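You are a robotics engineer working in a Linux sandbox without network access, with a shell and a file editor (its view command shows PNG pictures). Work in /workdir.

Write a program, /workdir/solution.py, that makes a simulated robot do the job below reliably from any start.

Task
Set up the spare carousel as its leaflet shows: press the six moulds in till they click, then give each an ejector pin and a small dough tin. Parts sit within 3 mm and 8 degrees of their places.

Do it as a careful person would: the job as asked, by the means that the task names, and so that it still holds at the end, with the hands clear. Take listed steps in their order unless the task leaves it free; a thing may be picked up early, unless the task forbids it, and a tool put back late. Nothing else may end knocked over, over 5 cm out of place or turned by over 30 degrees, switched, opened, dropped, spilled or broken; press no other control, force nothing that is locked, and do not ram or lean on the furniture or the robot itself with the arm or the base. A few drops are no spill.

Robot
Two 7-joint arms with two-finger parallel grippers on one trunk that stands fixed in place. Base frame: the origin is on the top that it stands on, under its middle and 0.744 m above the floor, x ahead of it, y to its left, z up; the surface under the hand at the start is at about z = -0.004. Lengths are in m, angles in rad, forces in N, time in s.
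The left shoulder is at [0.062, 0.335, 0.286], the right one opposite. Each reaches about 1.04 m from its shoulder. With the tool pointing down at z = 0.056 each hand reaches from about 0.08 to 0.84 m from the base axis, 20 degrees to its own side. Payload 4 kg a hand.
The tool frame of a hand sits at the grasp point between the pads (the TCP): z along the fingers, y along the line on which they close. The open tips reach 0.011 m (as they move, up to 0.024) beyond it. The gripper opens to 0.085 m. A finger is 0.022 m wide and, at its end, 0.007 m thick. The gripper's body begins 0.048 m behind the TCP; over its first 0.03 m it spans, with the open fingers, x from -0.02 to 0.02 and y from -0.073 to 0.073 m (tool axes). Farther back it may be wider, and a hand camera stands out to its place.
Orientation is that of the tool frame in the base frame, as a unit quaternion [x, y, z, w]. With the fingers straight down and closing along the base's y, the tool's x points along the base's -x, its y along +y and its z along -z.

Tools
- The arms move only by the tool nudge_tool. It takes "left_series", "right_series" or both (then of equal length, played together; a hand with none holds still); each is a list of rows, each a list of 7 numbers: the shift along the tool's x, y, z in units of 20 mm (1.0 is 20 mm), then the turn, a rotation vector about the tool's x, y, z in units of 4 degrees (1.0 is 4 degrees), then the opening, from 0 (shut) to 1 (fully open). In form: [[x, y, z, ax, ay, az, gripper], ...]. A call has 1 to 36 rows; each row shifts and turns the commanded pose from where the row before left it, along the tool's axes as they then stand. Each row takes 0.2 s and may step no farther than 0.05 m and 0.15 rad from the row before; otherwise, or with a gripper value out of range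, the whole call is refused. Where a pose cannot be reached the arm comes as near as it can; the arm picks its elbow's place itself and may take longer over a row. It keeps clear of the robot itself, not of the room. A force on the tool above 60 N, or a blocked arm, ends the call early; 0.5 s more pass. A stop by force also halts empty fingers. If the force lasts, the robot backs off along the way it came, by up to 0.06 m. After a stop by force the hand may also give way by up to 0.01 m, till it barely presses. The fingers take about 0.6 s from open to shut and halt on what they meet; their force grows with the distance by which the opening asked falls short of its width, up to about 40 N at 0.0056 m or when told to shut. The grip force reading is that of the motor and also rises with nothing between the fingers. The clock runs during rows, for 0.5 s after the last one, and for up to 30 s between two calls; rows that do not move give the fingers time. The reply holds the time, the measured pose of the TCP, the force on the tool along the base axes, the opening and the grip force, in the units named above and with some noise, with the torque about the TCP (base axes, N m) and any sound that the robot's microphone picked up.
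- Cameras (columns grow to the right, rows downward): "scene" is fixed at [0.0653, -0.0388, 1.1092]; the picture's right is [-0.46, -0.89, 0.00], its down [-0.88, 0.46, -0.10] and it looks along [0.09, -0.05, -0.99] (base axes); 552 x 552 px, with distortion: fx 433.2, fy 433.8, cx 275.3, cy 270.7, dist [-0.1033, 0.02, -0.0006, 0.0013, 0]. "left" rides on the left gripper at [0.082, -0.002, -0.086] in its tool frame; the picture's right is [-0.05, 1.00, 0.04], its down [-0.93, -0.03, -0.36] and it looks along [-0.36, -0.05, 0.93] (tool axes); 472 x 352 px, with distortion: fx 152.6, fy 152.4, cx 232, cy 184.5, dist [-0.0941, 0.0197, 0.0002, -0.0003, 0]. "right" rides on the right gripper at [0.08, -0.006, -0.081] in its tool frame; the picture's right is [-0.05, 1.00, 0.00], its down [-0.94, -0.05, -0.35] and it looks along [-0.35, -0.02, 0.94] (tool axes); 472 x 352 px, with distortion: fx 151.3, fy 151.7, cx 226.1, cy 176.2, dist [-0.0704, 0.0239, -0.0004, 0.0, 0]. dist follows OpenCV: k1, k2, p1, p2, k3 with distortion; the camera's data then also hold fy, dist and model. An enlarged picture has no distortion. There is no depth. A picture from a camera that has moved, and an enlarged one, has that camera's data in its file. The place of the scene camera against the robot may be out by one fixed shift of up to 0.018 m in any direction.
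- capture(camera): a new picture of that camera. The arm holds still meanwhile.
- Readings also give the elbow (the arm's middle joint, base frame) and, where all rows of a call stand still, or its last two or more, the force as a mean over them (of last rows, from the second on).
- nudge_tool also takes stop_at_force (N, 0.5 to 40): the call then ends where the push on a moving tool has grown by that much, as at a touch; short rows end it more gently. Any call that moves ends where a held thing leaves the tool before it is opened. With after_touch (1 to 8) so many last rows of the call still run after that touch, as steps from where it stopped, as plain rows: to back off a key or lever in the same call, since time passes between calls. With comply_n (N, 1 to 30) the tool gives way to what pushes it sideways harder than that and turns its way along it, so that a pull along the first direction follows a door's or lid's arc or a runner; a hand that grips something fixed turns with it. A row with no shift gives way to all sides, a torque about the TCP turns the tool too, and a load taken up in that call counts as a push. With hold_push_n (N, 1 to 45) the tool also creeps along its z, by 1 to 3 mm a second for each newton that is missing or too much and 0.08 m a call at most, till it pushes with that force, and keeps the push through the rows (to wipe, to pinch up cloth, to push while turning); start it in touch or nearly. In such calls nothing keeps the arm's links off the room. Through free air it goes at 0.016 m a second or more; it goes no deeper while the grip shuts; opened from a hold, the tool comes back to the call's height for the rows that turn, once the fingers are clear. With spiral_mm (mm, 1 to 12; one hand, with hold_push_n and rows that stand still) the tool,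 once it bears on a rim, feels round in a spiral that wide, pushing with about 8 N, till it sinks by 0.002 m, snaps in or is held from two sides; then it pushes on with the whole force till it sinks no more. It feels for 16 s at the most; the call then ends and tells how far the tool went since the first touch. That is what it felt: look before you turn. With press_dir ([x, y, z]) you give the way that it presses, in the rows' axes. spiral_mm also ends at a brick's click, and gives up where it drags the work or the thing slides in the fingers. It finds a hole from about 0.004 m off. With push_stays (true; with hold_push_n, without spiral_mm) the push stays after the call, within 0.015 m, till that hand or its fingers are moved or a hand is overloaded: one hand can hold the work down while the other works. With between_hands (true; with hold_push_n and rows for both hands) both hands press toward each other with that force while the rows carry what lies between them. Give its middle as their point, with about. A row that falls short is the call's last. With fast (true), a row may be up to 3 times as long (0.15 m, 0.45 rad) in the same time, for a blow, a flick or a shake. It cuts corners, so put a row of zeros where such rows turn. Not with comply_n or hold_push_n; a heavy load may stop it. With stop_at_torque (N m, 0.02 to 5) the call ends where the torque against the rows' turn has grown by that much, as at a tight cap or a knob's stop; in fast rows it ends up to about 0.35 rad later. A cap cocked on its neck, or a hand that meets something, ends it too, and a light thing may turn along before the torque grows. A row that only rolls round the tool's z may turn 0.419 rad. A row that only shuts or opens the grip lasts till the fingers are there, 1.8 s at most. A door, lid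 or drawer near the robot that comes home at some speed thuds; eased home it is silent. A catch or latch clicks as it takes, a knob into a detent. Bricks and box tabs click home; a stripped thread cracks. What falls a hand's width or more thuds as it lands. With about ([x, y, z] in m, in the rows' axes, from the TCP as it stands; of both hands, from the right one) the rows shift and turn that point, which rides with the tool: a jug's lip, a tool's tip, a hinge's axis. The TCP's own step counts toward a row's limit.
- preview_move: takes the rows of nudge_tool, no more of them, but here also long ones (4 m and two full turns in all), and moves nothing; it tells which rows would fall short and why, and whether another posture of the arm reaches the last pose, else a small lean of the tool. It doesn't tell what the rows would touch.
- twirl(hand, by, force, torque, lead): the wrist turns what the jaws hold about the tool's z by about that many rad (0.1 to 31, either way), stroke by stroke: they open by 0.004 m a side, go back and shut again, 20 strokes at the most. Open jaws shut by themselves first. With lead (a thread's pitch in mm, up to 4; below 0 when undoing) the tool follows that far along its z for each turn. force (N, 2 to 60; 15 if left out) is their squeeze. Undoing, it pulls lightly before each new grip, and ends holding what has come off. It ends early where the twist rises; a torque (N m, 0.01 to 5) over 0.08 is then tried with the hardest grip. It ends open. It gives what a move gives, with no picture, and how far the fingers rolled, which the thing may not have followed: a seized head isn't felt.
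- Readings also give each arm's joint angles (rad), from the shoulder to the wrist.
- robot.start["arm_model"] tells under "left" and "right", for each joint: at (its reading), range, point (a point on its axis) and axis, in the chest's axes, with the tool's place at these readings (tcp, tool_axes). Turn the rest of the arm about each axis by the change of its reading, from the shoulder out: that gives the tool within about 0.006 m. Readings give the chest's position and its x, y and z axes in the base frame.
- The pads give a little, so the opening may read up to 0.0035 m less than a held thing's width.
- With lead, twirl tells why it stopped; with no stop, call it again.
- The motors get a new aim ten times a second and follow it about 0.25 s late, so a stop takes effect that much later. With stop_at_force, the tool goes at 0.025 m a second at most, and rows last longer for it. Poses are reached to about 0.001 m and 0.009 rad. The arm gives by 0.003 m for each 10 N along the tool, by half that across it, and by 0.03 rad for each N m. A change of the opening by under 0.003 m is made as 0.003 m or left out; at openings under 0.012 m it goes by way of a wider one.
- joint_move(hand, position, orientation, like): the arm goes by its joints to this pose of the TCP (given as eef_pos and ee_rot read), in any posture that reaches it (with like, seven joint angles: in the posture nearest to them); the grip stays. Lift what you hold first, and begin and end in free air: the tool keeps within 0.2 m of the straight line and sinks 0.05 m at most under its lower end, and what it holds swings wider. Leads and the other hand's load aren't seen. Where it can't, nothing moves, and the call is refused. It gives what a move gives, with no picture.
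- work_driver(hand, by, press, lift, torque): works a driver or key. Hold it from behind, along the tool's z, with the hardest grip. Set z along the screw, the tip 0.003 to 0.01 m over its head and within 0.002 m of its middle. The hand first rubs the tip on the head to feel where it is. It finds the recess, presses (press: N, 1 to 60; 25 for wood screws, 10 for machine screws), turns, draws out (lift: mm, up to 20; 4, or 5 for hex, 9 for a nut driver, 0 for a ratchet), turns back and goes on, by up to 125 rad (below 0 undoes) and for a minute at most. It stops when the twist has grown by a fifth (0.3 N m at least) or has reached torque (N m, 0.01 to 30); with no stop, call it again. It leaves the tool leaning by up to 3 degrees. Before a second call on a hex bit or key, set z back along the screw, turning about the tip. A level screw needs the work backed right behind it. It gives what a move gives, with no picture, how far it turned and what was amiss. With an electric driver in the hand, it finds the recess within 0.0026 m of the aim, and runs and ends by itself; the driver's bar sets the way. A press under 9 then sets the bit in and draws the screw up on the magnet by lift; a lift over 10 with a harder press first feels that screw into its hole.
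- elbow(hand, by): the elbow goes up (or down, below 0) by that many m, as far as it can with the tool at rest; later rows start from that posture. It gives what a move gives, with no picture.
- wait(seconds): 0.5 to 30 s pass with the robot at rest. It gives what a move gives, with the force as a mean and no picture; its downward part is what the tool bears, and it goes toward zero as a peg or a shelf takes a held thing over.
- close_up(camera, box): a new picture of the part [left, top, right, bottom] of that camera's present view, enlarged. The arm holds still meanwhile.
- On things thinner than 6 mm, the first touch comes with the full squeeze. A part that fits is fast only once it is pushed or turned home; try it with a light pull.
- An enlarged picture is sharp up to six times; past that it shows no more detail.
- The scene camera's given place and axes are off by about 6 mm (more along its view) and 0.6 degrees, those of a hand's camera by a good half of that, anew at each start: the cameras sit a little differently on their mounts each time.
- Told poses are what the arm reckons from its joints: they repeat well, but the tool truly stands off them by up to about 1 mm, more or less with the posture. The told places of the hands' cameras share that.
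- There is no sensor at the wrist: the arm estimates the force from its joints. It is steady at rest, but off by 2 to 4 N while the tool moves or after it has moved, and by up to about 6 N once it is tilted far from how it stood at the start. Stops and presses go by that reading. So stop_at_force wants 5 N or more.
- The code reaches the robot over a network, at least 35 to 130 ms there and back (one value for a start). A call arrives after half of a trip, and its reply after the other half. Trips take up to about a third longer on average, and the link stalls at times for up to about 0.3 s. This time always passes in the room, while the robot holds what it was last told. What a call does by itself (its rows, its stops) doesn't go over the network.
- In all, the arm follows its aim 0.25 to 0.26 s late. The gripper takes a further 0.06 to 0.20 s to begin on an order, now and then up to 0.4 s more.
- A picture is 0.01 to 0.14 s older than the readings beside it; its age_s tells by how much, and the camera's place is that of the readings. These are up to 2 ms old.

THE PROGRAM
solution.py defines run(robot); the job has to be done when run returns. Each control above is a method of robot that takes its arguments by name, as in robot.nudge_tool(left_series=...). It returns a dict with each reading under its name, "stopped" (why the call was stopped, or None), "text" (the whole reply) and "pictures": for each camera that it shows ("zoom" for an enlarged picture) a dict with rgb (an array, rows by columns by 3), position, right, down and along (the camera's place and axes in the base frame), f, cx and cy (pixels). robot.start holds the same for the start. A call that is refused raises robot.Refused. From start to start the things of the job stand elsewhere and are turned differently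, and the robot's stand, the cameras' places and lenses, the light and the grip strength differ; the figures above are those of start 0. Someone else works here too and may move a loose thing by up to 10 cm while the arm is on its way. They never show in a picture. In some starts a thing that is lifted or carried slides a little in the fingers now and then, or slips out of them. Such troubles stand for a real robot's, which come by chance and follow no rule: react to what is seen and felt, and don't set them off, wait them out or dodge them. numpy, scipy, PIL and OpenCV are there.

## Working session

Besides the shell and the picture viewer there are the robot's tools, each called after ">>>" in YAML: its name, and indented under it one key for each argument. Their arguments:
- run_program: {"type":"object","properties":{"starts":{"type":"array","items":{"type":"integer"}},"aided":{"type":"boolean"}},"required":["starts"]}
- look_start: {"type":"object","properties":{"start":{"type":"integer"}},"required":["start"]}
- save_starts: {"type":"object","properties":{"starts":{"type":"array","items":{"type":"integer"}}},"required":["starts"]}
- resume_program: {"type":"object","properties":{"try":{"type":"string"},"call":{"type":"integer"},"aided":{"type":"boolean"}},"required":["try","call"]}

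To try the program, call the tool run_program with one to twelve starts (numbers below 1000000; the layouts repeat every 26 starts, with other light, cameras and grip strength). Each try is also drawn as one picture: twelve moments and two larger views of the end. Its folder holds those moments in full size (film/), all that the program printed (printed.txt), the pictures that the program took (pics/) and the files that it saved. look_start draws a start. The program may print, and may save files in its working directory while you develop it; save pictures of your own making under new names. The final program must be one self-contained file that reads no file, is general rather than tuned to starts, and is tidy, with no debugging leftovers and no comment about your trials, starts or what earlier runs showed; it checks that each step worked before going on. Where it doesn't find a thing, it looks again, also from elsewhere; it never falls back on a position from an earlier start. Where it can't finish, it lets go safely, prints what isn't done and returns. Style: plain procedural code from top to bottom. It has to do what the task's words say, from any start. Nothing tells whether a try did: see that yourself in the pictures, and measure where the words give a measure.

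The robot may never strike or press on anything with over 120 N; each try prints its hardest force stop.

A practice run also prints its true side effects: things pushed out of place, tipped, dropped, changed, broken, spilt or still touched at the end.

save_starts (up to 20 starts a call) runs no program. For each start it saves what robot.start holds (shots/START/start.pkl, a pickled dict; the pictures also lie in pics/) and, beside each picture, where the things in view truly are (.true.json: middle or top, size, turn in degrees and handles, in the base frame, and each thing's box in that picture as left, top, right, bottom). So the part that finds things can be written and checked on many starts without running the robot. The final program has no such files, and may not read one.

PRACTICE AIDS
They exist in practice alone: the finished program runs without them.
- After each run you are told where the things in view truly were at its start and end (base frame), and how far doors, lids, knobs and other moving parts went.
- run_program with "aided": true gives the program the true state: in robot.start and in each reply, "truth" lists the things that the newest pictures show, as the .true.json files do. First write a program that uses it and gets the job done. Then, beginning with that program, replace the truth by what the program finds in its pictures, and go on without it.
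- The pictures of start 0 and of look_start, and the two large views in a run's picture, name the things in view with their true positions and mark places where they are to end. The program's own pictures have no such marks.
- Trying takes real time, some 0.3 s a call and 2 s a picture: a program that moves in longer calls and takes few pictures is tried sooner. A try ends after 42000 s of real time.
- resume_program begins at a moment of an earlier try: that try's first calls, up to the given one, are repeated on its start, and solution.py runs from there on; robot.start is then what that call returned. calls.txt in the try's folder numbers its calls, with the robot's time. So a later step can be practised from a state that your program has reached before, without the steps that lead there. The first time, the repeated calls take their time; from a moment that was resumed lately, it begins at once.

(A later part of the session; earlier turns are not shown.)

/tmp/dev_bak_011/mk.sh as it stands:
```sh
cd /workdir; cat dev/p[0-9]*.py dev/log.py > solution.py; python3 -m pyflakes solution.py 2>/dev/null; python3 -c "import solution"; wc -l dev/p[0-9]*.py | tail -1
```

View /workdir/dev/v/b.png

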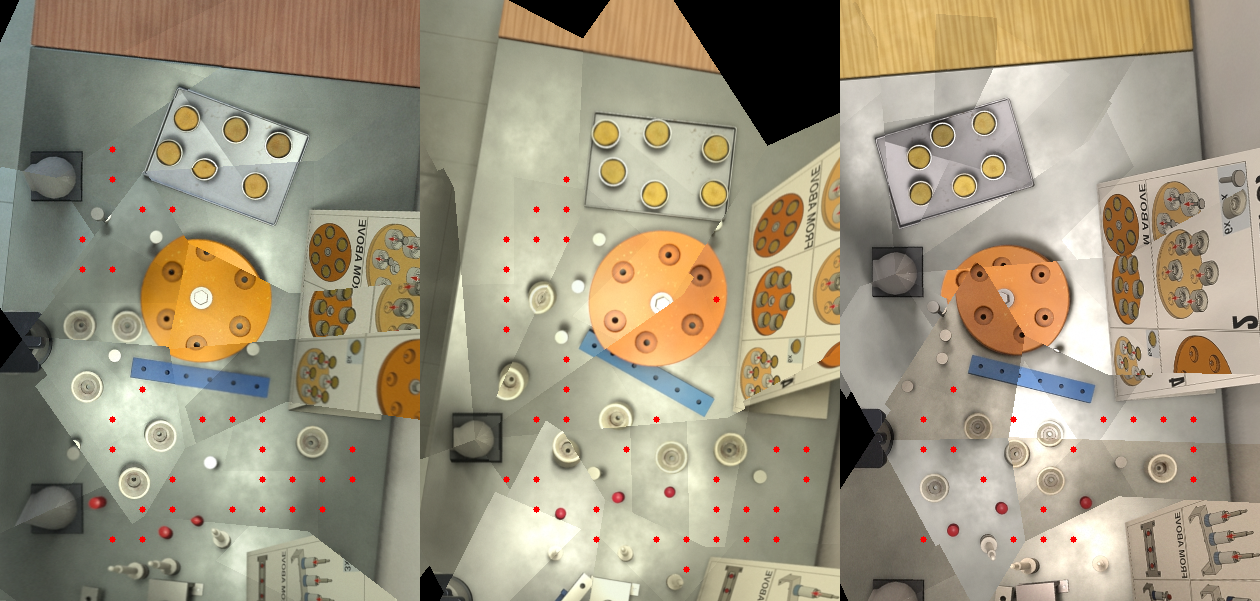

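```bash
cd /workdir; wc -l dev/p*.py; cat dev/mk.sh; cat dev/p1_head.py dev/p2_vision.py
```

```text
   97 dev/p1_head.py
  411 dev/p2_vision.py
  155 dev/p3_arm.py
  117 dev/p4_move.py
  200 dev/p5_survey.py
  119 dev/p6_plan.py
  260 dev/p7_job.py
   14 dev/pf0.py
   14 dev/pf1.py
   40 dev/pf2.py
   40 dev/pf3.py
   14 dev/pl0.py
   27 dev/pl1.py
   24 dev/pn0.py
    5 dev/pn1.py
   30 dev/prof.py
   37 dev/prof2.py
   36 dev/prof3.py
 1640 total
cd /workdir; cat dev/p[0-9]*.py dev/log.py > solution.py; echo "$1" >> solution.py; python3 -c "import solution"; wc -l dev/p[0-9]*.py | tail -1
"""Set up the spare carousel: six moulds pressed in, then a pin in each, then a tin in each.

The hand cameras map the bench and are checked against the carousel's seats. Each part is
looked at before it is taken, again in the fingers, and once more in its place.
"""
from functools import lru_cache
from itertools import product
from types import SimpleNamespace

import cv2
import numpy as np
from scipy.ndimage import uniform_filter
from scipy.optimize import least_squares, linear_sum_assignment
from scipy.spatial.transform import Rotation

UP = np.array([0.0, 0.0, 1.0])

# The kit at scale 1. Profiles are half cross-sections: radius and height from the top, in mm.
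KINDS = ("mould", "pin", "tin")
PROFILES = {
    "mould": [(23.7, 0), (26.65, 0), (28.1, -1.45), (28.1, -24), (17.6, -24), (17.6, -33.1), (4.4, -33.1),
              (4.4, -18.2), (7.8, -15.3), (11.95, -15.3), (11.95, -9.8), (16.95, -9.8)],
    "pin": [(0, 0), (10.85, 0), (11.3, -0.45), (11.3, -4.9), (3.8, -4.9), (3.8, -35), (1.9, -37), (0, -37)],
    "tin": [(0, -5), (22.8, 0), (24.8, 0), (25.45, -0.95), (15.3, -16.6), (0, -16.6)],
    "seat": [(19.25, 0), (100, 0), (100, -15.5), (5.6, -15.5), (5.6, -8.8), (17.85, -8.8), (17.85, -1.5)],
}
RIM_RADII = {"mould": (0.0237, 0.0275), "pin": (0.0112,), "tin": (0.0228, 0.0252)}
WIDTH = {"mould": 0.0552, "pin": 0.0228, "tin": 0.0511}
HEIGHT = {"mould": 0.0332, "pin": 0.037, "tin": 0.0166}
SEATED_TOP = {"seat": 0.0, "mould": 0.0253, "pin": 0.0152, "tin": 0.0322}
SEAT_CIRCLE = 0.0825
DISC_RADIUS = 0.119
DISC_TOP = 0.0447
TRAY_TOP = 0.004

# The robot. Columns are upright cylinders: x, y, radius and top.
SIDE = {"right": 1, "left": -1}
SHOULDER = {"right": np.array([0.0602, -0.33, 0.2859]), "left": np.array([0.0602, 0.33, 0.2859])}
UPPER_ARM, FOREARM, WRIST_TO_TOOL = 0.4208, 0.3143, 0.3095
LOWEST_JOINTS = np.array([-3.0, -2.1, -3.0, 0.2, -2.9, -1.95, -2.7])
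HIGHEST_JOINTS = np.array([3.0, 2.1, 3.0, 2.49, 2.9, 1.95, 2.7])
FULL_OPENING = 0.085
FINGER_SPHERES = 10
TRUNK_COLUMNS = [(0, 0, 0.053, 0.06), (0.033, 0, 0.036, 0.11), (-0.08, 0, 0.04, 0.125), (-0.03, 0, 0.032, 0.22),
                 (-0.06, 0, 0.032, 0.36), (-0.09, 0, 0.032, 0.5), (-0.13, 0, 0.05, 1.0),
                 (0.06, 0.33, 0.052, 0.35), (0.06, -0.33, 0.052, 0.35)]
SURVEY_HEIGHT = 0.37

# Grips by a part's head and by its foot: the width, how far under the top that is, how far the
# finger tips reach past it, and by how much the jaws are asked to shut beyond the width.
GRIPS = {
    "mould": ((0.0552, 0.0075, 0.0055, 0.012), (0.0552, 0.016, 0.006, 0.012)),
    "pin": ((0.0228, 0.0025, 0.006, 0.008), (0.0076, 0.026, 0.007, 0.007)),
    "tin": ((0.0511, 0.0005, 0.005, 0.003), (0.0511, 0.003, 0.005, 0.003)),
}
JAW_ROOM = 0.015
TIP_ROOM = 0.0012
LEANS = np.radians([0, -12, 12, -22, 22, -32, 32, -39, -45, 45])
LIFT = 0.1
CARRY_HEIGHT = 0.092
ENTRY = {"mould": 0.014, "pin": 0.04, "tin": 0.018}

# Slants at which a part can be set down (a tin rights itself from 80 degrees), and the tool's leans for that.
RESTS = {"mould": np.radians([0, 90, 180]), "pin": np.radians([77, 180]), "tin": np.radians([0, 40, 80, 180])}
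BENCH_LEANS = np.radians(np.arange(-40, 71, 10))


def unit(vectors):
    return vectors / np.maximum(np.linalg.norm(vectors, axis=-1, keepdims=True), 1e-12)


def apart(first, second):
    """Distance as seen from above."""
    return np.linalg.norm(np.asarray(first)[..., :2] - np.asarray(second)[..., :2], axis=-1)


def level(angles):
    """Level unit vectors at these angles from the x axis."""
    return np.stack([np.cos(angles), np.sin(angles), np.zeros_like(angles, float)], -1)


def around(middle, radius):
    """Twelve points on a level circle."""
    return middle + radius * level(np.arange(12) * np.pi / 6)


def slant_of(axes):
    return np.arccos(np.clip(axes[..., 2], -1, 1))


def middle_of(part):
    return part.top - part.axis * HEIGHT[part.kind] / 2


def rest_height(kind, slants):
    """How high the middle of a part's top is over its lowest point."""
    return np.max([radius * np.sin(slants) - height * np.cos(slants) for radius, height in PROFILES[kind]], 0) / 1000


# ---------------------------------------------------------------- pictures

def as_picture(data, hand=None):
    """A picture with its camera, in the form that the functions below use."""
    axes = np.column_stack([data["right"], data["down"], data["along"]])
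    axes = Rotation.from_matrix(axes).as_matrix()
    place = np.array(data["position"], float)
    return SimpleNamespace(
        rgb=np.ascontiguousarray(data["rgb"], np.uint8), hand=hand, edges={},
        told=(place, axes), place=place, axes=axes,
        focal=np.array([data["f"], data.get("fy", data["f"])], float),
        middle=np.array([data["cx"], data["cy"]], float),
        dist=np.array(data.get("dist", np.zeros(5)), float))


def correct(pic, error):
    """Apply a mounting error (shift and rotation vector, camera axes) to a picture's camera."""
    place, axes = pic.told
    pic.place = place + axes @ error[:3]
    pic.axes = axes @ Rotation.from_rotvec(error[3:]).as_matrix()
    return pic


def project(pic, points):
    """Pixels of points in the base frame; far outside the picture for what is behind it."""
    local = (points - pic.place) @ pic.axes
    flat = local[..., :2] / np.maximum(local[..., 2:], 1e-3)
    square = np.minimum((flat ** 2).sum(-1, keepdims=True), 16.0)
    pixels = pic.middle + pic.focal * flat * (1 + pic.dist[0] * square + pic.dist[1] * square ** 2)
    return np.where(square < 9.0, pixels, -1e3)


def rays(pic, pixels):
    """Unit directions of pixels in the base frame."""
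    flat = ((np.asarray(pixels, float) - pic.middle) / pic.focal).reshape(-1, 1, 2)
    flat = cv2.undistortPointsIter(flat, np.eye(3), pic.dist, None, None,
                                   (cv2.TERM_CRITERIA_COUNT, 30, 0))[:, 0]
    return unit(np.column_stack([flat, np.ones(len(flat))]) @ pic.axes.T)


def on_level(pic, pixels, height):
    """Where the rays of pixels meet a level plane."""
    directions = rays(pic, pixels)
    return pic.place + directions * (height - pic.place[2]) / np.minimum(directions[:, 2:], -0.1)


def sample(image, pixels):
    """Interpolated values of an image at an array (rows, columns, 2) of pixels; 0 outside."""
    return cv2.remap(image, pixels.astype(np.float32), None, cv2.INTER_LINEAR)


def in_view(pic, points, margin=0):
    pixels = project(pic, points)
    size = np.array(pic.rgb.shape[1::-1]) - 1
    return ((pixels >= margin) & (pixels <= size - margin)).all(-1)


def level_grid(centre, half, step):
    """A square of points on the level plane through centre."""
    offsets = np.arange(-half, half + step / 2, step)
    x, y = np.meshgrid(offsets, offsets)
    return np.asarray(centre) + np.stack([x, y, 0 * x], -1)


def edge_field(rgb, floor=1.0):
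    """Edge directions as doubled angles, of length near 1 on any crisp edge, faint or strong."""
    smooth = cv2.GaussianBlur(rgb.astype(np.float32), (0, 0), 0.9)
    gx = cv2.Sobel(smooth, -1, 1, 0, scale=0.125)
    gy = cv2.Sobel(smooth, -1, 0, 1, scale=0.125)
    power = (gx * gx + gy * gy).mean(-1) + 1e-6
    softness = np.sqrt(cv2.morphologyEx(power, cv2.MORPH_OPEN, np.ones((7, 7))) / power)
    weight = np.minimum(1.5 * (1 - softness), 1) ** 2
    weight /= cv2.dilate(power, np.ones((3, 3))) + floor + 2 * np.quantile(power, 0.3)
    return np.stack([(gx * gx - gy * gy).mean(-1), (2 * gx * gy).mean(-1)], -1) * weight[..., None]


def edges_of(pic, blur):
    if blur not in pic.edges:
        pic.edges[blur] = cv2.GaussianBlur(edges_of(pic, 0), (0, 0), blur) if blur else edge_field(pic.rgb)
    return pic.edges[blur]


# ---------------------------------------------------------------- round things in pictures

@lru_cache(maxsize=None)
def visible_edges(kind, degrees, distance):
    """Edge points and tangents of a round thing, seen from its +x side, so far off its axis."""
    profile = np.array(PROFILES[kind], float)
    solid = np.zeros((500, 1400), np.uint8)
    cv2.fillPoly(solid, [np.round(profile * [10, -10] + [0, 50]).astype(np.int32)], 1)
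    solid = cv2.erode(solid, np.ones((3, 3), np.uint8))
    eye = distance * np.array([np.sin(np.radians(degrees)), 0, np.cos(np.radians(degrees))])
    points, tangents = [], []
    for (radius, height), (next_radius, next_height) in zip(profile, np.roll(profile, -1, 0)):
        if not 0 < radius < 50:
            continue
        angles = np.linspace(0, 2 * np.pi, 16 + 2 * int(radius), endpoint=False)
        points += [[radius * np.cos(a), radius * np.sin(a), height] for a in angles]
        tangents += [[-np.sin(a), np.cos(a), 0] for a in angles]
        slope = (radius - next_radius) / max(height - next_height, 1)
        grazing = (radius + slope * (eye[2] - height)) / max(eye[0], 1)
        if next_height < height - 3 and abs(grazing) < 0.67:
            for h, side in product(np.arange(next_height + 1, height - 0.5, 1.5 * distance / eye[0]), (-1, 1)):
                outward = np.array([grazing, side * np.sqrt(1 - grazing ** 2)])
                points.append([*outward * (radius + slope * (h - height)), h])
                tangents.append([*outward * slope, 1])
    points, tangents = np.array(points), np.array(tangents)
    sight = points[:, None] + unit(eye - points)[:, None] * np.arange(0.5, 60, 0.5)[:, None]
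    cells = np.stack([10 * np.hypot(sight[..., 0], sight[..., 1]), 50 - 10 * sight[..., 2]], -1)
    seen = ~sample(solid, np.round(cells)).any(1)
    return points[seen] / 1000, tangents[seen]


def outline(pic, kind, scale, tops, axes, view):
    """For each of some poses of a round thing: the pixels of its edges and the edge field expected there."""
    tops, axes = np.broadcast_arrays(np.atleast_2d(tops), np.atleast_2d(axes))
    points, tangents = (values[::3 if len(tops) > 500 else 1] for values in visible_edges(kind, *view))
    across = unit(np.cross(axes, pic.place - tops + 1e-7))
    frames = np.stack([np.cross(across, axes), across, axes], 1)
    points = tops[:, None] + scale * points @ frames
    pixels = project(pic, points)
    x, y = np.moveaxis(unit(project(pic, points + 1e-4 * tangents @ frames) - pixels), -1, 0)
    return pixels, np.stack([y * y - x * x, -2 * x * y], -1)


def match(pic, kind, scale, tops, axes, view, blur=0):
    """The share of a round thing's edges that the picture shows, for each of some poses."""
    pixels, expected = outline(pic, kind, scale, tops, axes, view)
    return (sample(edges_of(pic, blur), pixels) * expected).sum(-1).mean(1)


def view_of(pic, top, axis):
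    """Angle off a thing's axis (degrees) and distance (mm) of the camera, coarsely."""
    sight = pic.place - top
    degrees = np.degrees(np.arccos(np.clip(unit(sight) @ axis, -1, 1)))
    return 3 * round(degrees / 3), 30 * max(3, round(np.linalg.norm(sight) / 0.03))


def climb(score, start, steps, rounds):
    """Pattern search for the highest score; score takes rows of parameters."""
    best, steps = np.array(start, float), np.array(steps, float)
    moves = np.array(list(product(*[(0, -1, 1) if step else (0,) for step in steps])))
    moves = moves[np.abs(moves).sum(1) <= 3]
    for _ in range(60):
        values = score(best + moves * steps)
        best = best + moves[values.argmax()] * steps
        if values.argmax() == 0:
            steps, rounds = steps / 2, rounds - 1
            if rounds == 0:
                break
    return best, values.max()


def fit_upright(pic, kind, scale, guess, reach):
    """The middle of the top of an upright round thing at the height of guess, and its match."""
    def score(rows):
        nearer = rows[:, 3:].clip(-0.025, 0.025)
        return match(pic, kind, scale, rows[:, :3] + nearer * (pic.place - rows[:, :3]), UP, view)

    pixel = (guess - pic.place) @ pic.axes[:, 2] / pic.focal[0]
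    step = max(1.5 * pixel, 0.0008, reach / 30)
    tops = level_grid(guess, reach, step).reshape(-1, 3)
    rough = match(pic, kind, scale, tops, UP, view_of(pic, guess, UP), round(0.5 * step / pixel))
    found = []
    for _ in range(4):
        start = tops[rough.argmax()]
        rough[np.linalg.norm(tops - start, axis=1) < 1.5 * step] = -1
        view = view_of(pic, start, UP)
        found.append(climb(score, [*start, 0], [step / 2, step / 2, 0, 0.008], 4))
    best, share = max(found, key=lambda item: item[1])
    return best[:3], share


def fit_pose(pics, kind, scale, tops, axes, starts=6):
    """Top, axis and match of a round thing that is near one of these poses.

    One picture says little about distance and tilt, so these are then kept near those of the middle pose.
    """
    def poses(rows):
        return top + rows[..., :3] @ shifts, unit(axis + rows[..., 3:] @ tilts)

    def shares(tops, axes, blur):
        return np.mean([match(pic, kind, scale, tops, axes, view_of(pic, top, axis), blur) for pic in pics], 0)

    def score(tops, axes, blur):
        strayed = 10 * np.abs((tops - middle) @ unit(sight)) + 0.2 * np.linalg.norm(axes - middle_axis, axis=-1)
        return shares(tops, axes, blur) - strayed * (len(pics) == 1) / (1 + blur)

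    tops, axes = np.broadcast_arrays(np.atleast_2d(tops), np.atleast_2d(axes))
    top, axis = middle, middle_axis = tops.mean(0), unit(axes.mean(0))
    sight, found = middle - pics[0].place, []
    for index in np.argsort(-score(tops, axes, 2))[:3 * starts:3]:
        top, axis = tops[index], axes[index]
        for blur, step in ((2, 2.0), (0, 1.0)):
            across = unit(np.cross(axis, sight + 1e-7))
            shifts = np.array([across * np.linalg.norm(sight), np.cross(across, sight), 4 * sight]) / pics[0].focal[0]
            tilts = 0.02 * np.array([across, np.cross(across, axis)])
            best, value = climb(lambda rows: score(*poses(rows), blur), np.zeros(5), [step] * 5, 2 if blur else 3)
            top, axis = poses(best)
        found.append((value, top, axis, shares(top, axis, 0)[0]))
    return max(found, key=lambda item: item[0])[1:]


def fit_held(pic, kind, scale, top, axis, tool_axes):
    """Top, axis and match of a part that may have slid between the pads, though hardly straight along the sight."""
    slides = np.array(list(product(range(-9, 10), repeat=3))) * [0.001, 0.05, 0.001]
    found, axis, share = fit_pose([pic], kind, scale, top + slides * [1, 0, 1] @ tool_axes.T,
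                                  Rotation.from_rotvec(slides * [0, 1, 0] @ tool_axes.T).apply(axis))
    sight = unit(top - pic.place)
    along, across = (found - top) @ sight, np.linalg.norm(np.cross(found - top, sight))
    return found + (np.clip(along, -1.2 * across, 1.2 * across) - along) * sight, axis, share


def ring_map(pic, grid, radii):
    """For each point of a level grid: how complete the circles of these radii around it are."""
    step = grid[0, 1, 0] - grid[0, 0, 0]
    middle = grid.mean((0, 1))
    shrink = step * pic.focal[0] / np.linalg.norm(middle - pic.place)
    rgb = cv2.GaussianBlur(pic.rgb, (0, 0), 0.35 * shrink) if shrink > 1.5 else pic.rgb
    top = cv2.remap(rgb, project(pic, grid).astype(np.float32), None, cv2.INTER_CUBIC,
                    borderMode=cv2.BORDER_REPLICATE)
    field = edge_field(top, 0.5) * in_view(pic, grid, 1)[..., None]
    size = int(max(radii) / step) + 2
    y, x = np.mgrid[-size:size + 1, -size:size + 1]
    ring = sum(np.maximum(0, 1 - abs(np.hypot(x, y) - radius / step)) for radius in radii)
    kernel = ring / ring.sum() * np.exp(2j * np.arctan2(y, x))
    return cv2.filter2D(field[..., 0], -1, kernel.real) + cv2.filter2D(field[..., 1], -1, kernel.imag)


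def patch_look(pic, centre, half):
    """The colour of a level square, and how much pattern it has beyond smooth shading."""
    face = np.float32(sample(pic.rgb, project(pic, level_grid(centre, half, half / 7))))
    shading = np.polynomial.polynomial.polyvander2d(*np.indices(face.shape[:2]).reshape(2, -1), [2, 2])
    grey = face.mean(-1).ravel()
    pattern = grey - shading @ np.linalg.lstsq(shading, grey, rcond=None)[0]
    return np.median(face, (0, 1)), pattern.std() / max(np.median(grey), 1)


def right_colour(pic, kind, top):
    """Dough is yellow; moulds and pins are grey, and the head of a pin is plain."""
    (red, green, blue), pattern = patch_look(pic, top, 0.24 * WIDTH[kind])
    if kind == "tin":
        return blue < 0.7 * green and 0.5 * red < green < 1.15 * red
    return min(red, green, blue) > 0.62 * max(red, green, blue) and (kind == "mould" or pattern < 0.04)


def upright_parts(pic, kind, scale, height):
    """All upright parts of a kind, with their tops at this height, that a picture shows."""
    size = np.array(pic.rgb.shape[1::-1])
    middle, *corners = on_level(pic, size * np.array([(0.5, 0.5), (0, 0), (0, 1), (1, 0), (1, 1)]), height)
    grid = level_grid(middle, min(np.abs(corners - middle).max(), 0.3), 0.0012)
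    rings = ring_map(pic, grid, scale * np.array(RIM_RADII[kind]))
    guesses = grid[(rings == cv2.dilate(rings, np.ones((15, 15)))) & (rings > 0.3)]
    fits = [fit_upright(pic, kind, scale, guess, 0.003) for guess in guesses
            if in_view(pic, around(guess, WIDTH[kind] / 2)).all() and right_colour(pic, kind, guess)]
    return [SimpleNamespace(kind=kind, top=top, axis=UP, share=share) for top, share in fits if share > 0.38]


def rough_poses(pic, kind, scale, centre):
    """The best matches (share, top, axis) for a part turned in any way, with its middle within 5 cm of a place."""
    rises = np.linspace(-0.995, 0.995, 200)
    axes = level(2.4 * np.arange(200)) * np.sqrt(1 - rises[:, None] ** 2) + rises[:, None] * UP
    stride = 0.00125 * pic.focal[0] / ((centre - pic.place) @ pic.axes[:, 2])
    middle, size = project(pic, centre), int(600 * np.hypot(WIDTH[kind], HEIGHT[kind]))
    grid = middle + stride * level_grid([0, 0, 0], 44 + size, 1)[..., :2]
    field, maps = sample(edges_of(pic, 1), grid), []
    for axis in axes:
        top = centre + axis * HEIGHT[kind] * scale / 2
        pixels, expected = outline(pic, kind, scale, top, axis, (view_of(pic, top, axis)[0], 300))
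        columns, rows = (np.round((pixels[0] - middle) / stride).astype(int).clip(-size, size) + size).T
        template = np.zeros((2 * size + 1, 2 * size + 1, 2), np.float32)
        np.add.at(template, (rows, columns), expected[0] / (len(rows) + 15))
        maps.append(cv2.matchTemplate(field, template, cv2.TM_CCORR))
    shares, best = np.max(maps, 0), axes[np.argmax(maps, 0)]
    peaks = (shares == cv2.dilate(shares, np.ones((7, 7)))) & (shares > 0.1)
    return [(share, on_level(pic, pixel, centre[2])[0] + axis * HEIGHT[kind] * scale / 2, axis)
            for share, pixel, axis in zip(shares[peaks], grid[size:-size, size:-size][peaks], best[peaks])]


def hide_edges(pic, parts, scale):
    """Take the edges of known parts out of a picture's edge field."""
    mask = np.ones(pic.rgb.shape[:2], np.float32)
    for part in parts:
        pixels, _ = outline(pic, part.kind, scale, part.top, part.axis, view_of(pic, part.top, part.axis))
        for pixel in np.round(pixels[0]).astype(int).tolist():
            cv2.circle(mask, pixel, round(0.0025 * pic.focal[0] / np.linalg.norm(part.top - pic.place)), 0, -1)
    pic.edges = {0: edges_of(pic, 0) * mask[..., None]}


def tumbled_parts(pics, kind, scale, centres):
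    """Parts in any pose near some places, as several pictures show them; the likeliest first."""
    found = []
    for index, pic in enumerate(pics[:2]):
        guesses = [guess for centre in centres if in_view(pic, centre)
                   for guess in rough_poses(pic, kind, scale, centre)]
        for _, top, axis in sorted(guesses, key=lambda guess: -guess[0])[:15]:
            depths = top + np.arange(-25, 21)[:, None] * 0.001 * unit(top - pic.place)
            top, axis, share = fit_pose(pics[index:] + pics[:index], kind, scale, depths, axis, 1)
            found.append(SimpleNamespace(kind=kind, top=top, axis=axis, share=share))
    return sorted(found, key=lambda part: -part.share)


# ---------------------------------------------------------------- the carousel in pictures

def find_disc(pics):
    """The rough middle of the orange disc, where these pictures agree on it, and their agreement."""
    grid = level_grid([0.3, 0, DISC_TOP], 1.2, 0.005)
    orange, seen = np.zeros(grid.shape[:2]), np.full(grid.shape[:2], 0.5)
    for pic in pics:
        hue, saturation, value = cv2.split(cv2.cvtColor(pic.rgb, cv2.COLOR_RGB2HSV))
        pixels = project(pic, grid)
        orange += sample(np.float32((hue > 4) & (hue < 32) & (saturation > 110) & (value > 70)), pixels)
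        seen += sample(np.float32(value > 55), pixels)
    radius = np.hypot(*np.mgrid[-33:34, -33:34]) * 0.005 / DISC_RADIUS
    inside, outside = radius < 0.95, (radius > 1.1) & (radius < 1.35)
    score = cv2.filter2D(orange / seen, -1, inside / inside.sum() - outside / outside.sum())
    return grid[np.unravel_index(score.argmax(), score.shape)], score.max()


def seat_places(middle, turn, scale):
    """The six seats of a disc (or of discs at rows of places)."""
    return middle[..., None, :] + SEAT_CIRCLE * scale * level(turn + np.arange(6) * np.pi / 3)


def sight_seats(pic, middle, reach):
    """The pixels of the empty seats in a picture of the whole disc."""
    grid = level_grid(middle, DISC_RADIUS + reach, 0.0012)
    rings = np.max([ring_map(pic, grid, [radius]) for radius in (0.0175, 0.019, 0.0205, 0.022)], 0)
    rings = cv2.dilate(rings, np.ones((5, 5)))
    middles = level_grid(middle, reach, 0.002).reshape(-1, 3)
    best = (-1, None, None)
    for turn, scale in product(np.radians(np.arange(0, 60, 2)), np.arange(0.88, 1.17, 0.02)):
        seats = seat_places(middles, turn, scale)
        score = sample(rings, (seats - grid[0, 0])[..., :2] / 0.0012).mean(1)
        best = max(best, (score.max(), seats[score.argmax()], scale), key=lambda item: item[0])
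    _, seats, scale = best
    for reach in (0.005, 0.001):
        fits = [fit_upright(pic, "seat", scale, seat, reach) for seat in seats]
        seats = np.array([top for top, _ in fits])
        good = np.array([share > 0.35 for _, share in fits])
        sides = np.linalg.norm(seats - np.roll(seats, 1, 0), axis=1)[good & np.roll(good, 1)]
        scale = sides.mean() / SEAT_CIRCLE if len(sides) else scale
    return project(pic, seats[good])


def adjust_camera(sightings, height, height_doubt):
    """The camera's mounting error and the disc that best explain the seats seen from several sides.

    Gives the error and the middle, turn and scale of the disc.
    """
    def misses(x):
        seats = seat_places(x[6:9], x[9], x[10])
        points = np.vstack([on_level(correct(pic, x[:6]), pixels, x[8]) for pic, pixels in sightings])
        return (points - seats[apart(points[:, None], seats).argmin(1)])[:, :2].ravel()

    def residuals(x):
        return np.r_[misses(x) / 0.0005, x[:3] / 0.008, x[3:6] / 0.01, (x[8] - height) / height_doubt]

    first = on_level(*max(sightings, key=lambda item: len(item[1])), height)[:, :2]
    middle = np.linalg.lstsq(np.c_[2 * first, np.ones(len(first))], (first ** 2).sum(1), rcond=None)[0][:2]
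    spoke = first[0] - middle
    start = np.r_[np.zeros(6), middle, height, np.arctan2(spoke[1], spoke[0]), np.linalg.norm(spoke) / SEAT_CIRCLE]
    x = least_squares(residuals, start, loss="soft_l1", f_scale=2.0, x_scale=0.01).x
    return x[:6], x[6:9], x[9], x[10]


# ---------------------------------------------------------------- the bench in pictures

def raised_points(pics, bench):
    """Points above the bench on which three pictures agree that were taken at one height."""
    def mean(image):
        return cv2.blur(image, (7, 7))

    def deviation(image):
        return np.sqrt(np.maximum(mean(image * image) - mean(image) ** 2, 0) + 1.0)

    eye, step = pics[0].place, 0.0025
    grid = level_grid([*eye[:2], bench], 0.6, step)
    flats = [sample(np.float32(pic.rgb.mean(-1)), project(pic, grid)) for pic in pics]
    zooms = 1 + np.arange(-0.15, 1.3, 0.014) * np.linspace(1, 1.9, 104)
    scores = np.ones((len(zooms), *grid.shape[:2]), np.float32)
    first, first_mean, first_deviation = flats[0], mean(flats[0]), deviation(flats[0])
    for (index, zoom), (pic, flat) in product(enumerate(zooms), zip(pics[1:], flats[1:])):
        moved = cv2.warpAffine(flat, np.c_[np.eye(2), (pic.place - eye)[:2] * (zoom - 1) / step], flat.shape)
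        likeness = (mean(first * moved) - first_mean * mean(moved)) / (first_deviation * deviation(moved))
        scores[index] = np.minimum(scores[index], likeness)
    best, peak = scores.argmax(0), scores.max(0)
    scores[abs(zooms[:, None, None] - zooms[best]) < 0.13] = -1
    inside = np.all([in_view(pic, grid, 12) for pic in pics], 0)
    sure = inside & (peak > 0.88) & (1 - scores.max(0) > 2.5 * (1 - peak) + 0.03) & (first_deviation > 3)
    points = eye + (grid[sure] - eye) / zooms[best[sure], None]
    return points[points[:, 2] > bench + 0.016]


def cloud_columns(clouds):
    """Thin columns up to those points of some clouds that are dense, or that a second cloud confirms."""
    cell, low, shape = 0.01, np.array([-0.3, -1.5, -0.05]), (150, 300, 45)
    bounds = np.c_[low, low + cell * np.array(shape)]
    nearby = np.array([uniform_filter(np.float32(np.histogramdd(cloud, shape, bounds)[0]), 3) * 27 for cloud in clouds])
    real = ((nearby > 7.5).sum(0) >= 2) | (nearby.sum(0) > 150)
    points = np.vstack(clouds)
    points = points[((points > bounds[:, 0]) & (points < bounds[:, 1])).all(1)]
    cells = ((points - low) / cell).astype(int)
    points, cells = points[real[tuple(cells.T)]], cells[real[tuple(cells.T)]]
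    keys = cells[:, 0] * shape[1] + cells[:, 1]
    order = np.argsort(keys)
    groups = np.split(points[order], np.flatnonzero(np.diff(keys[order])) + 1)
    return np.reshape([(*group[:, :2].mean(0), 0.003, np.quantile(group[:, 2], 0.8))
                       for group in groups if len(group) >= 6], (-1, 4))
```

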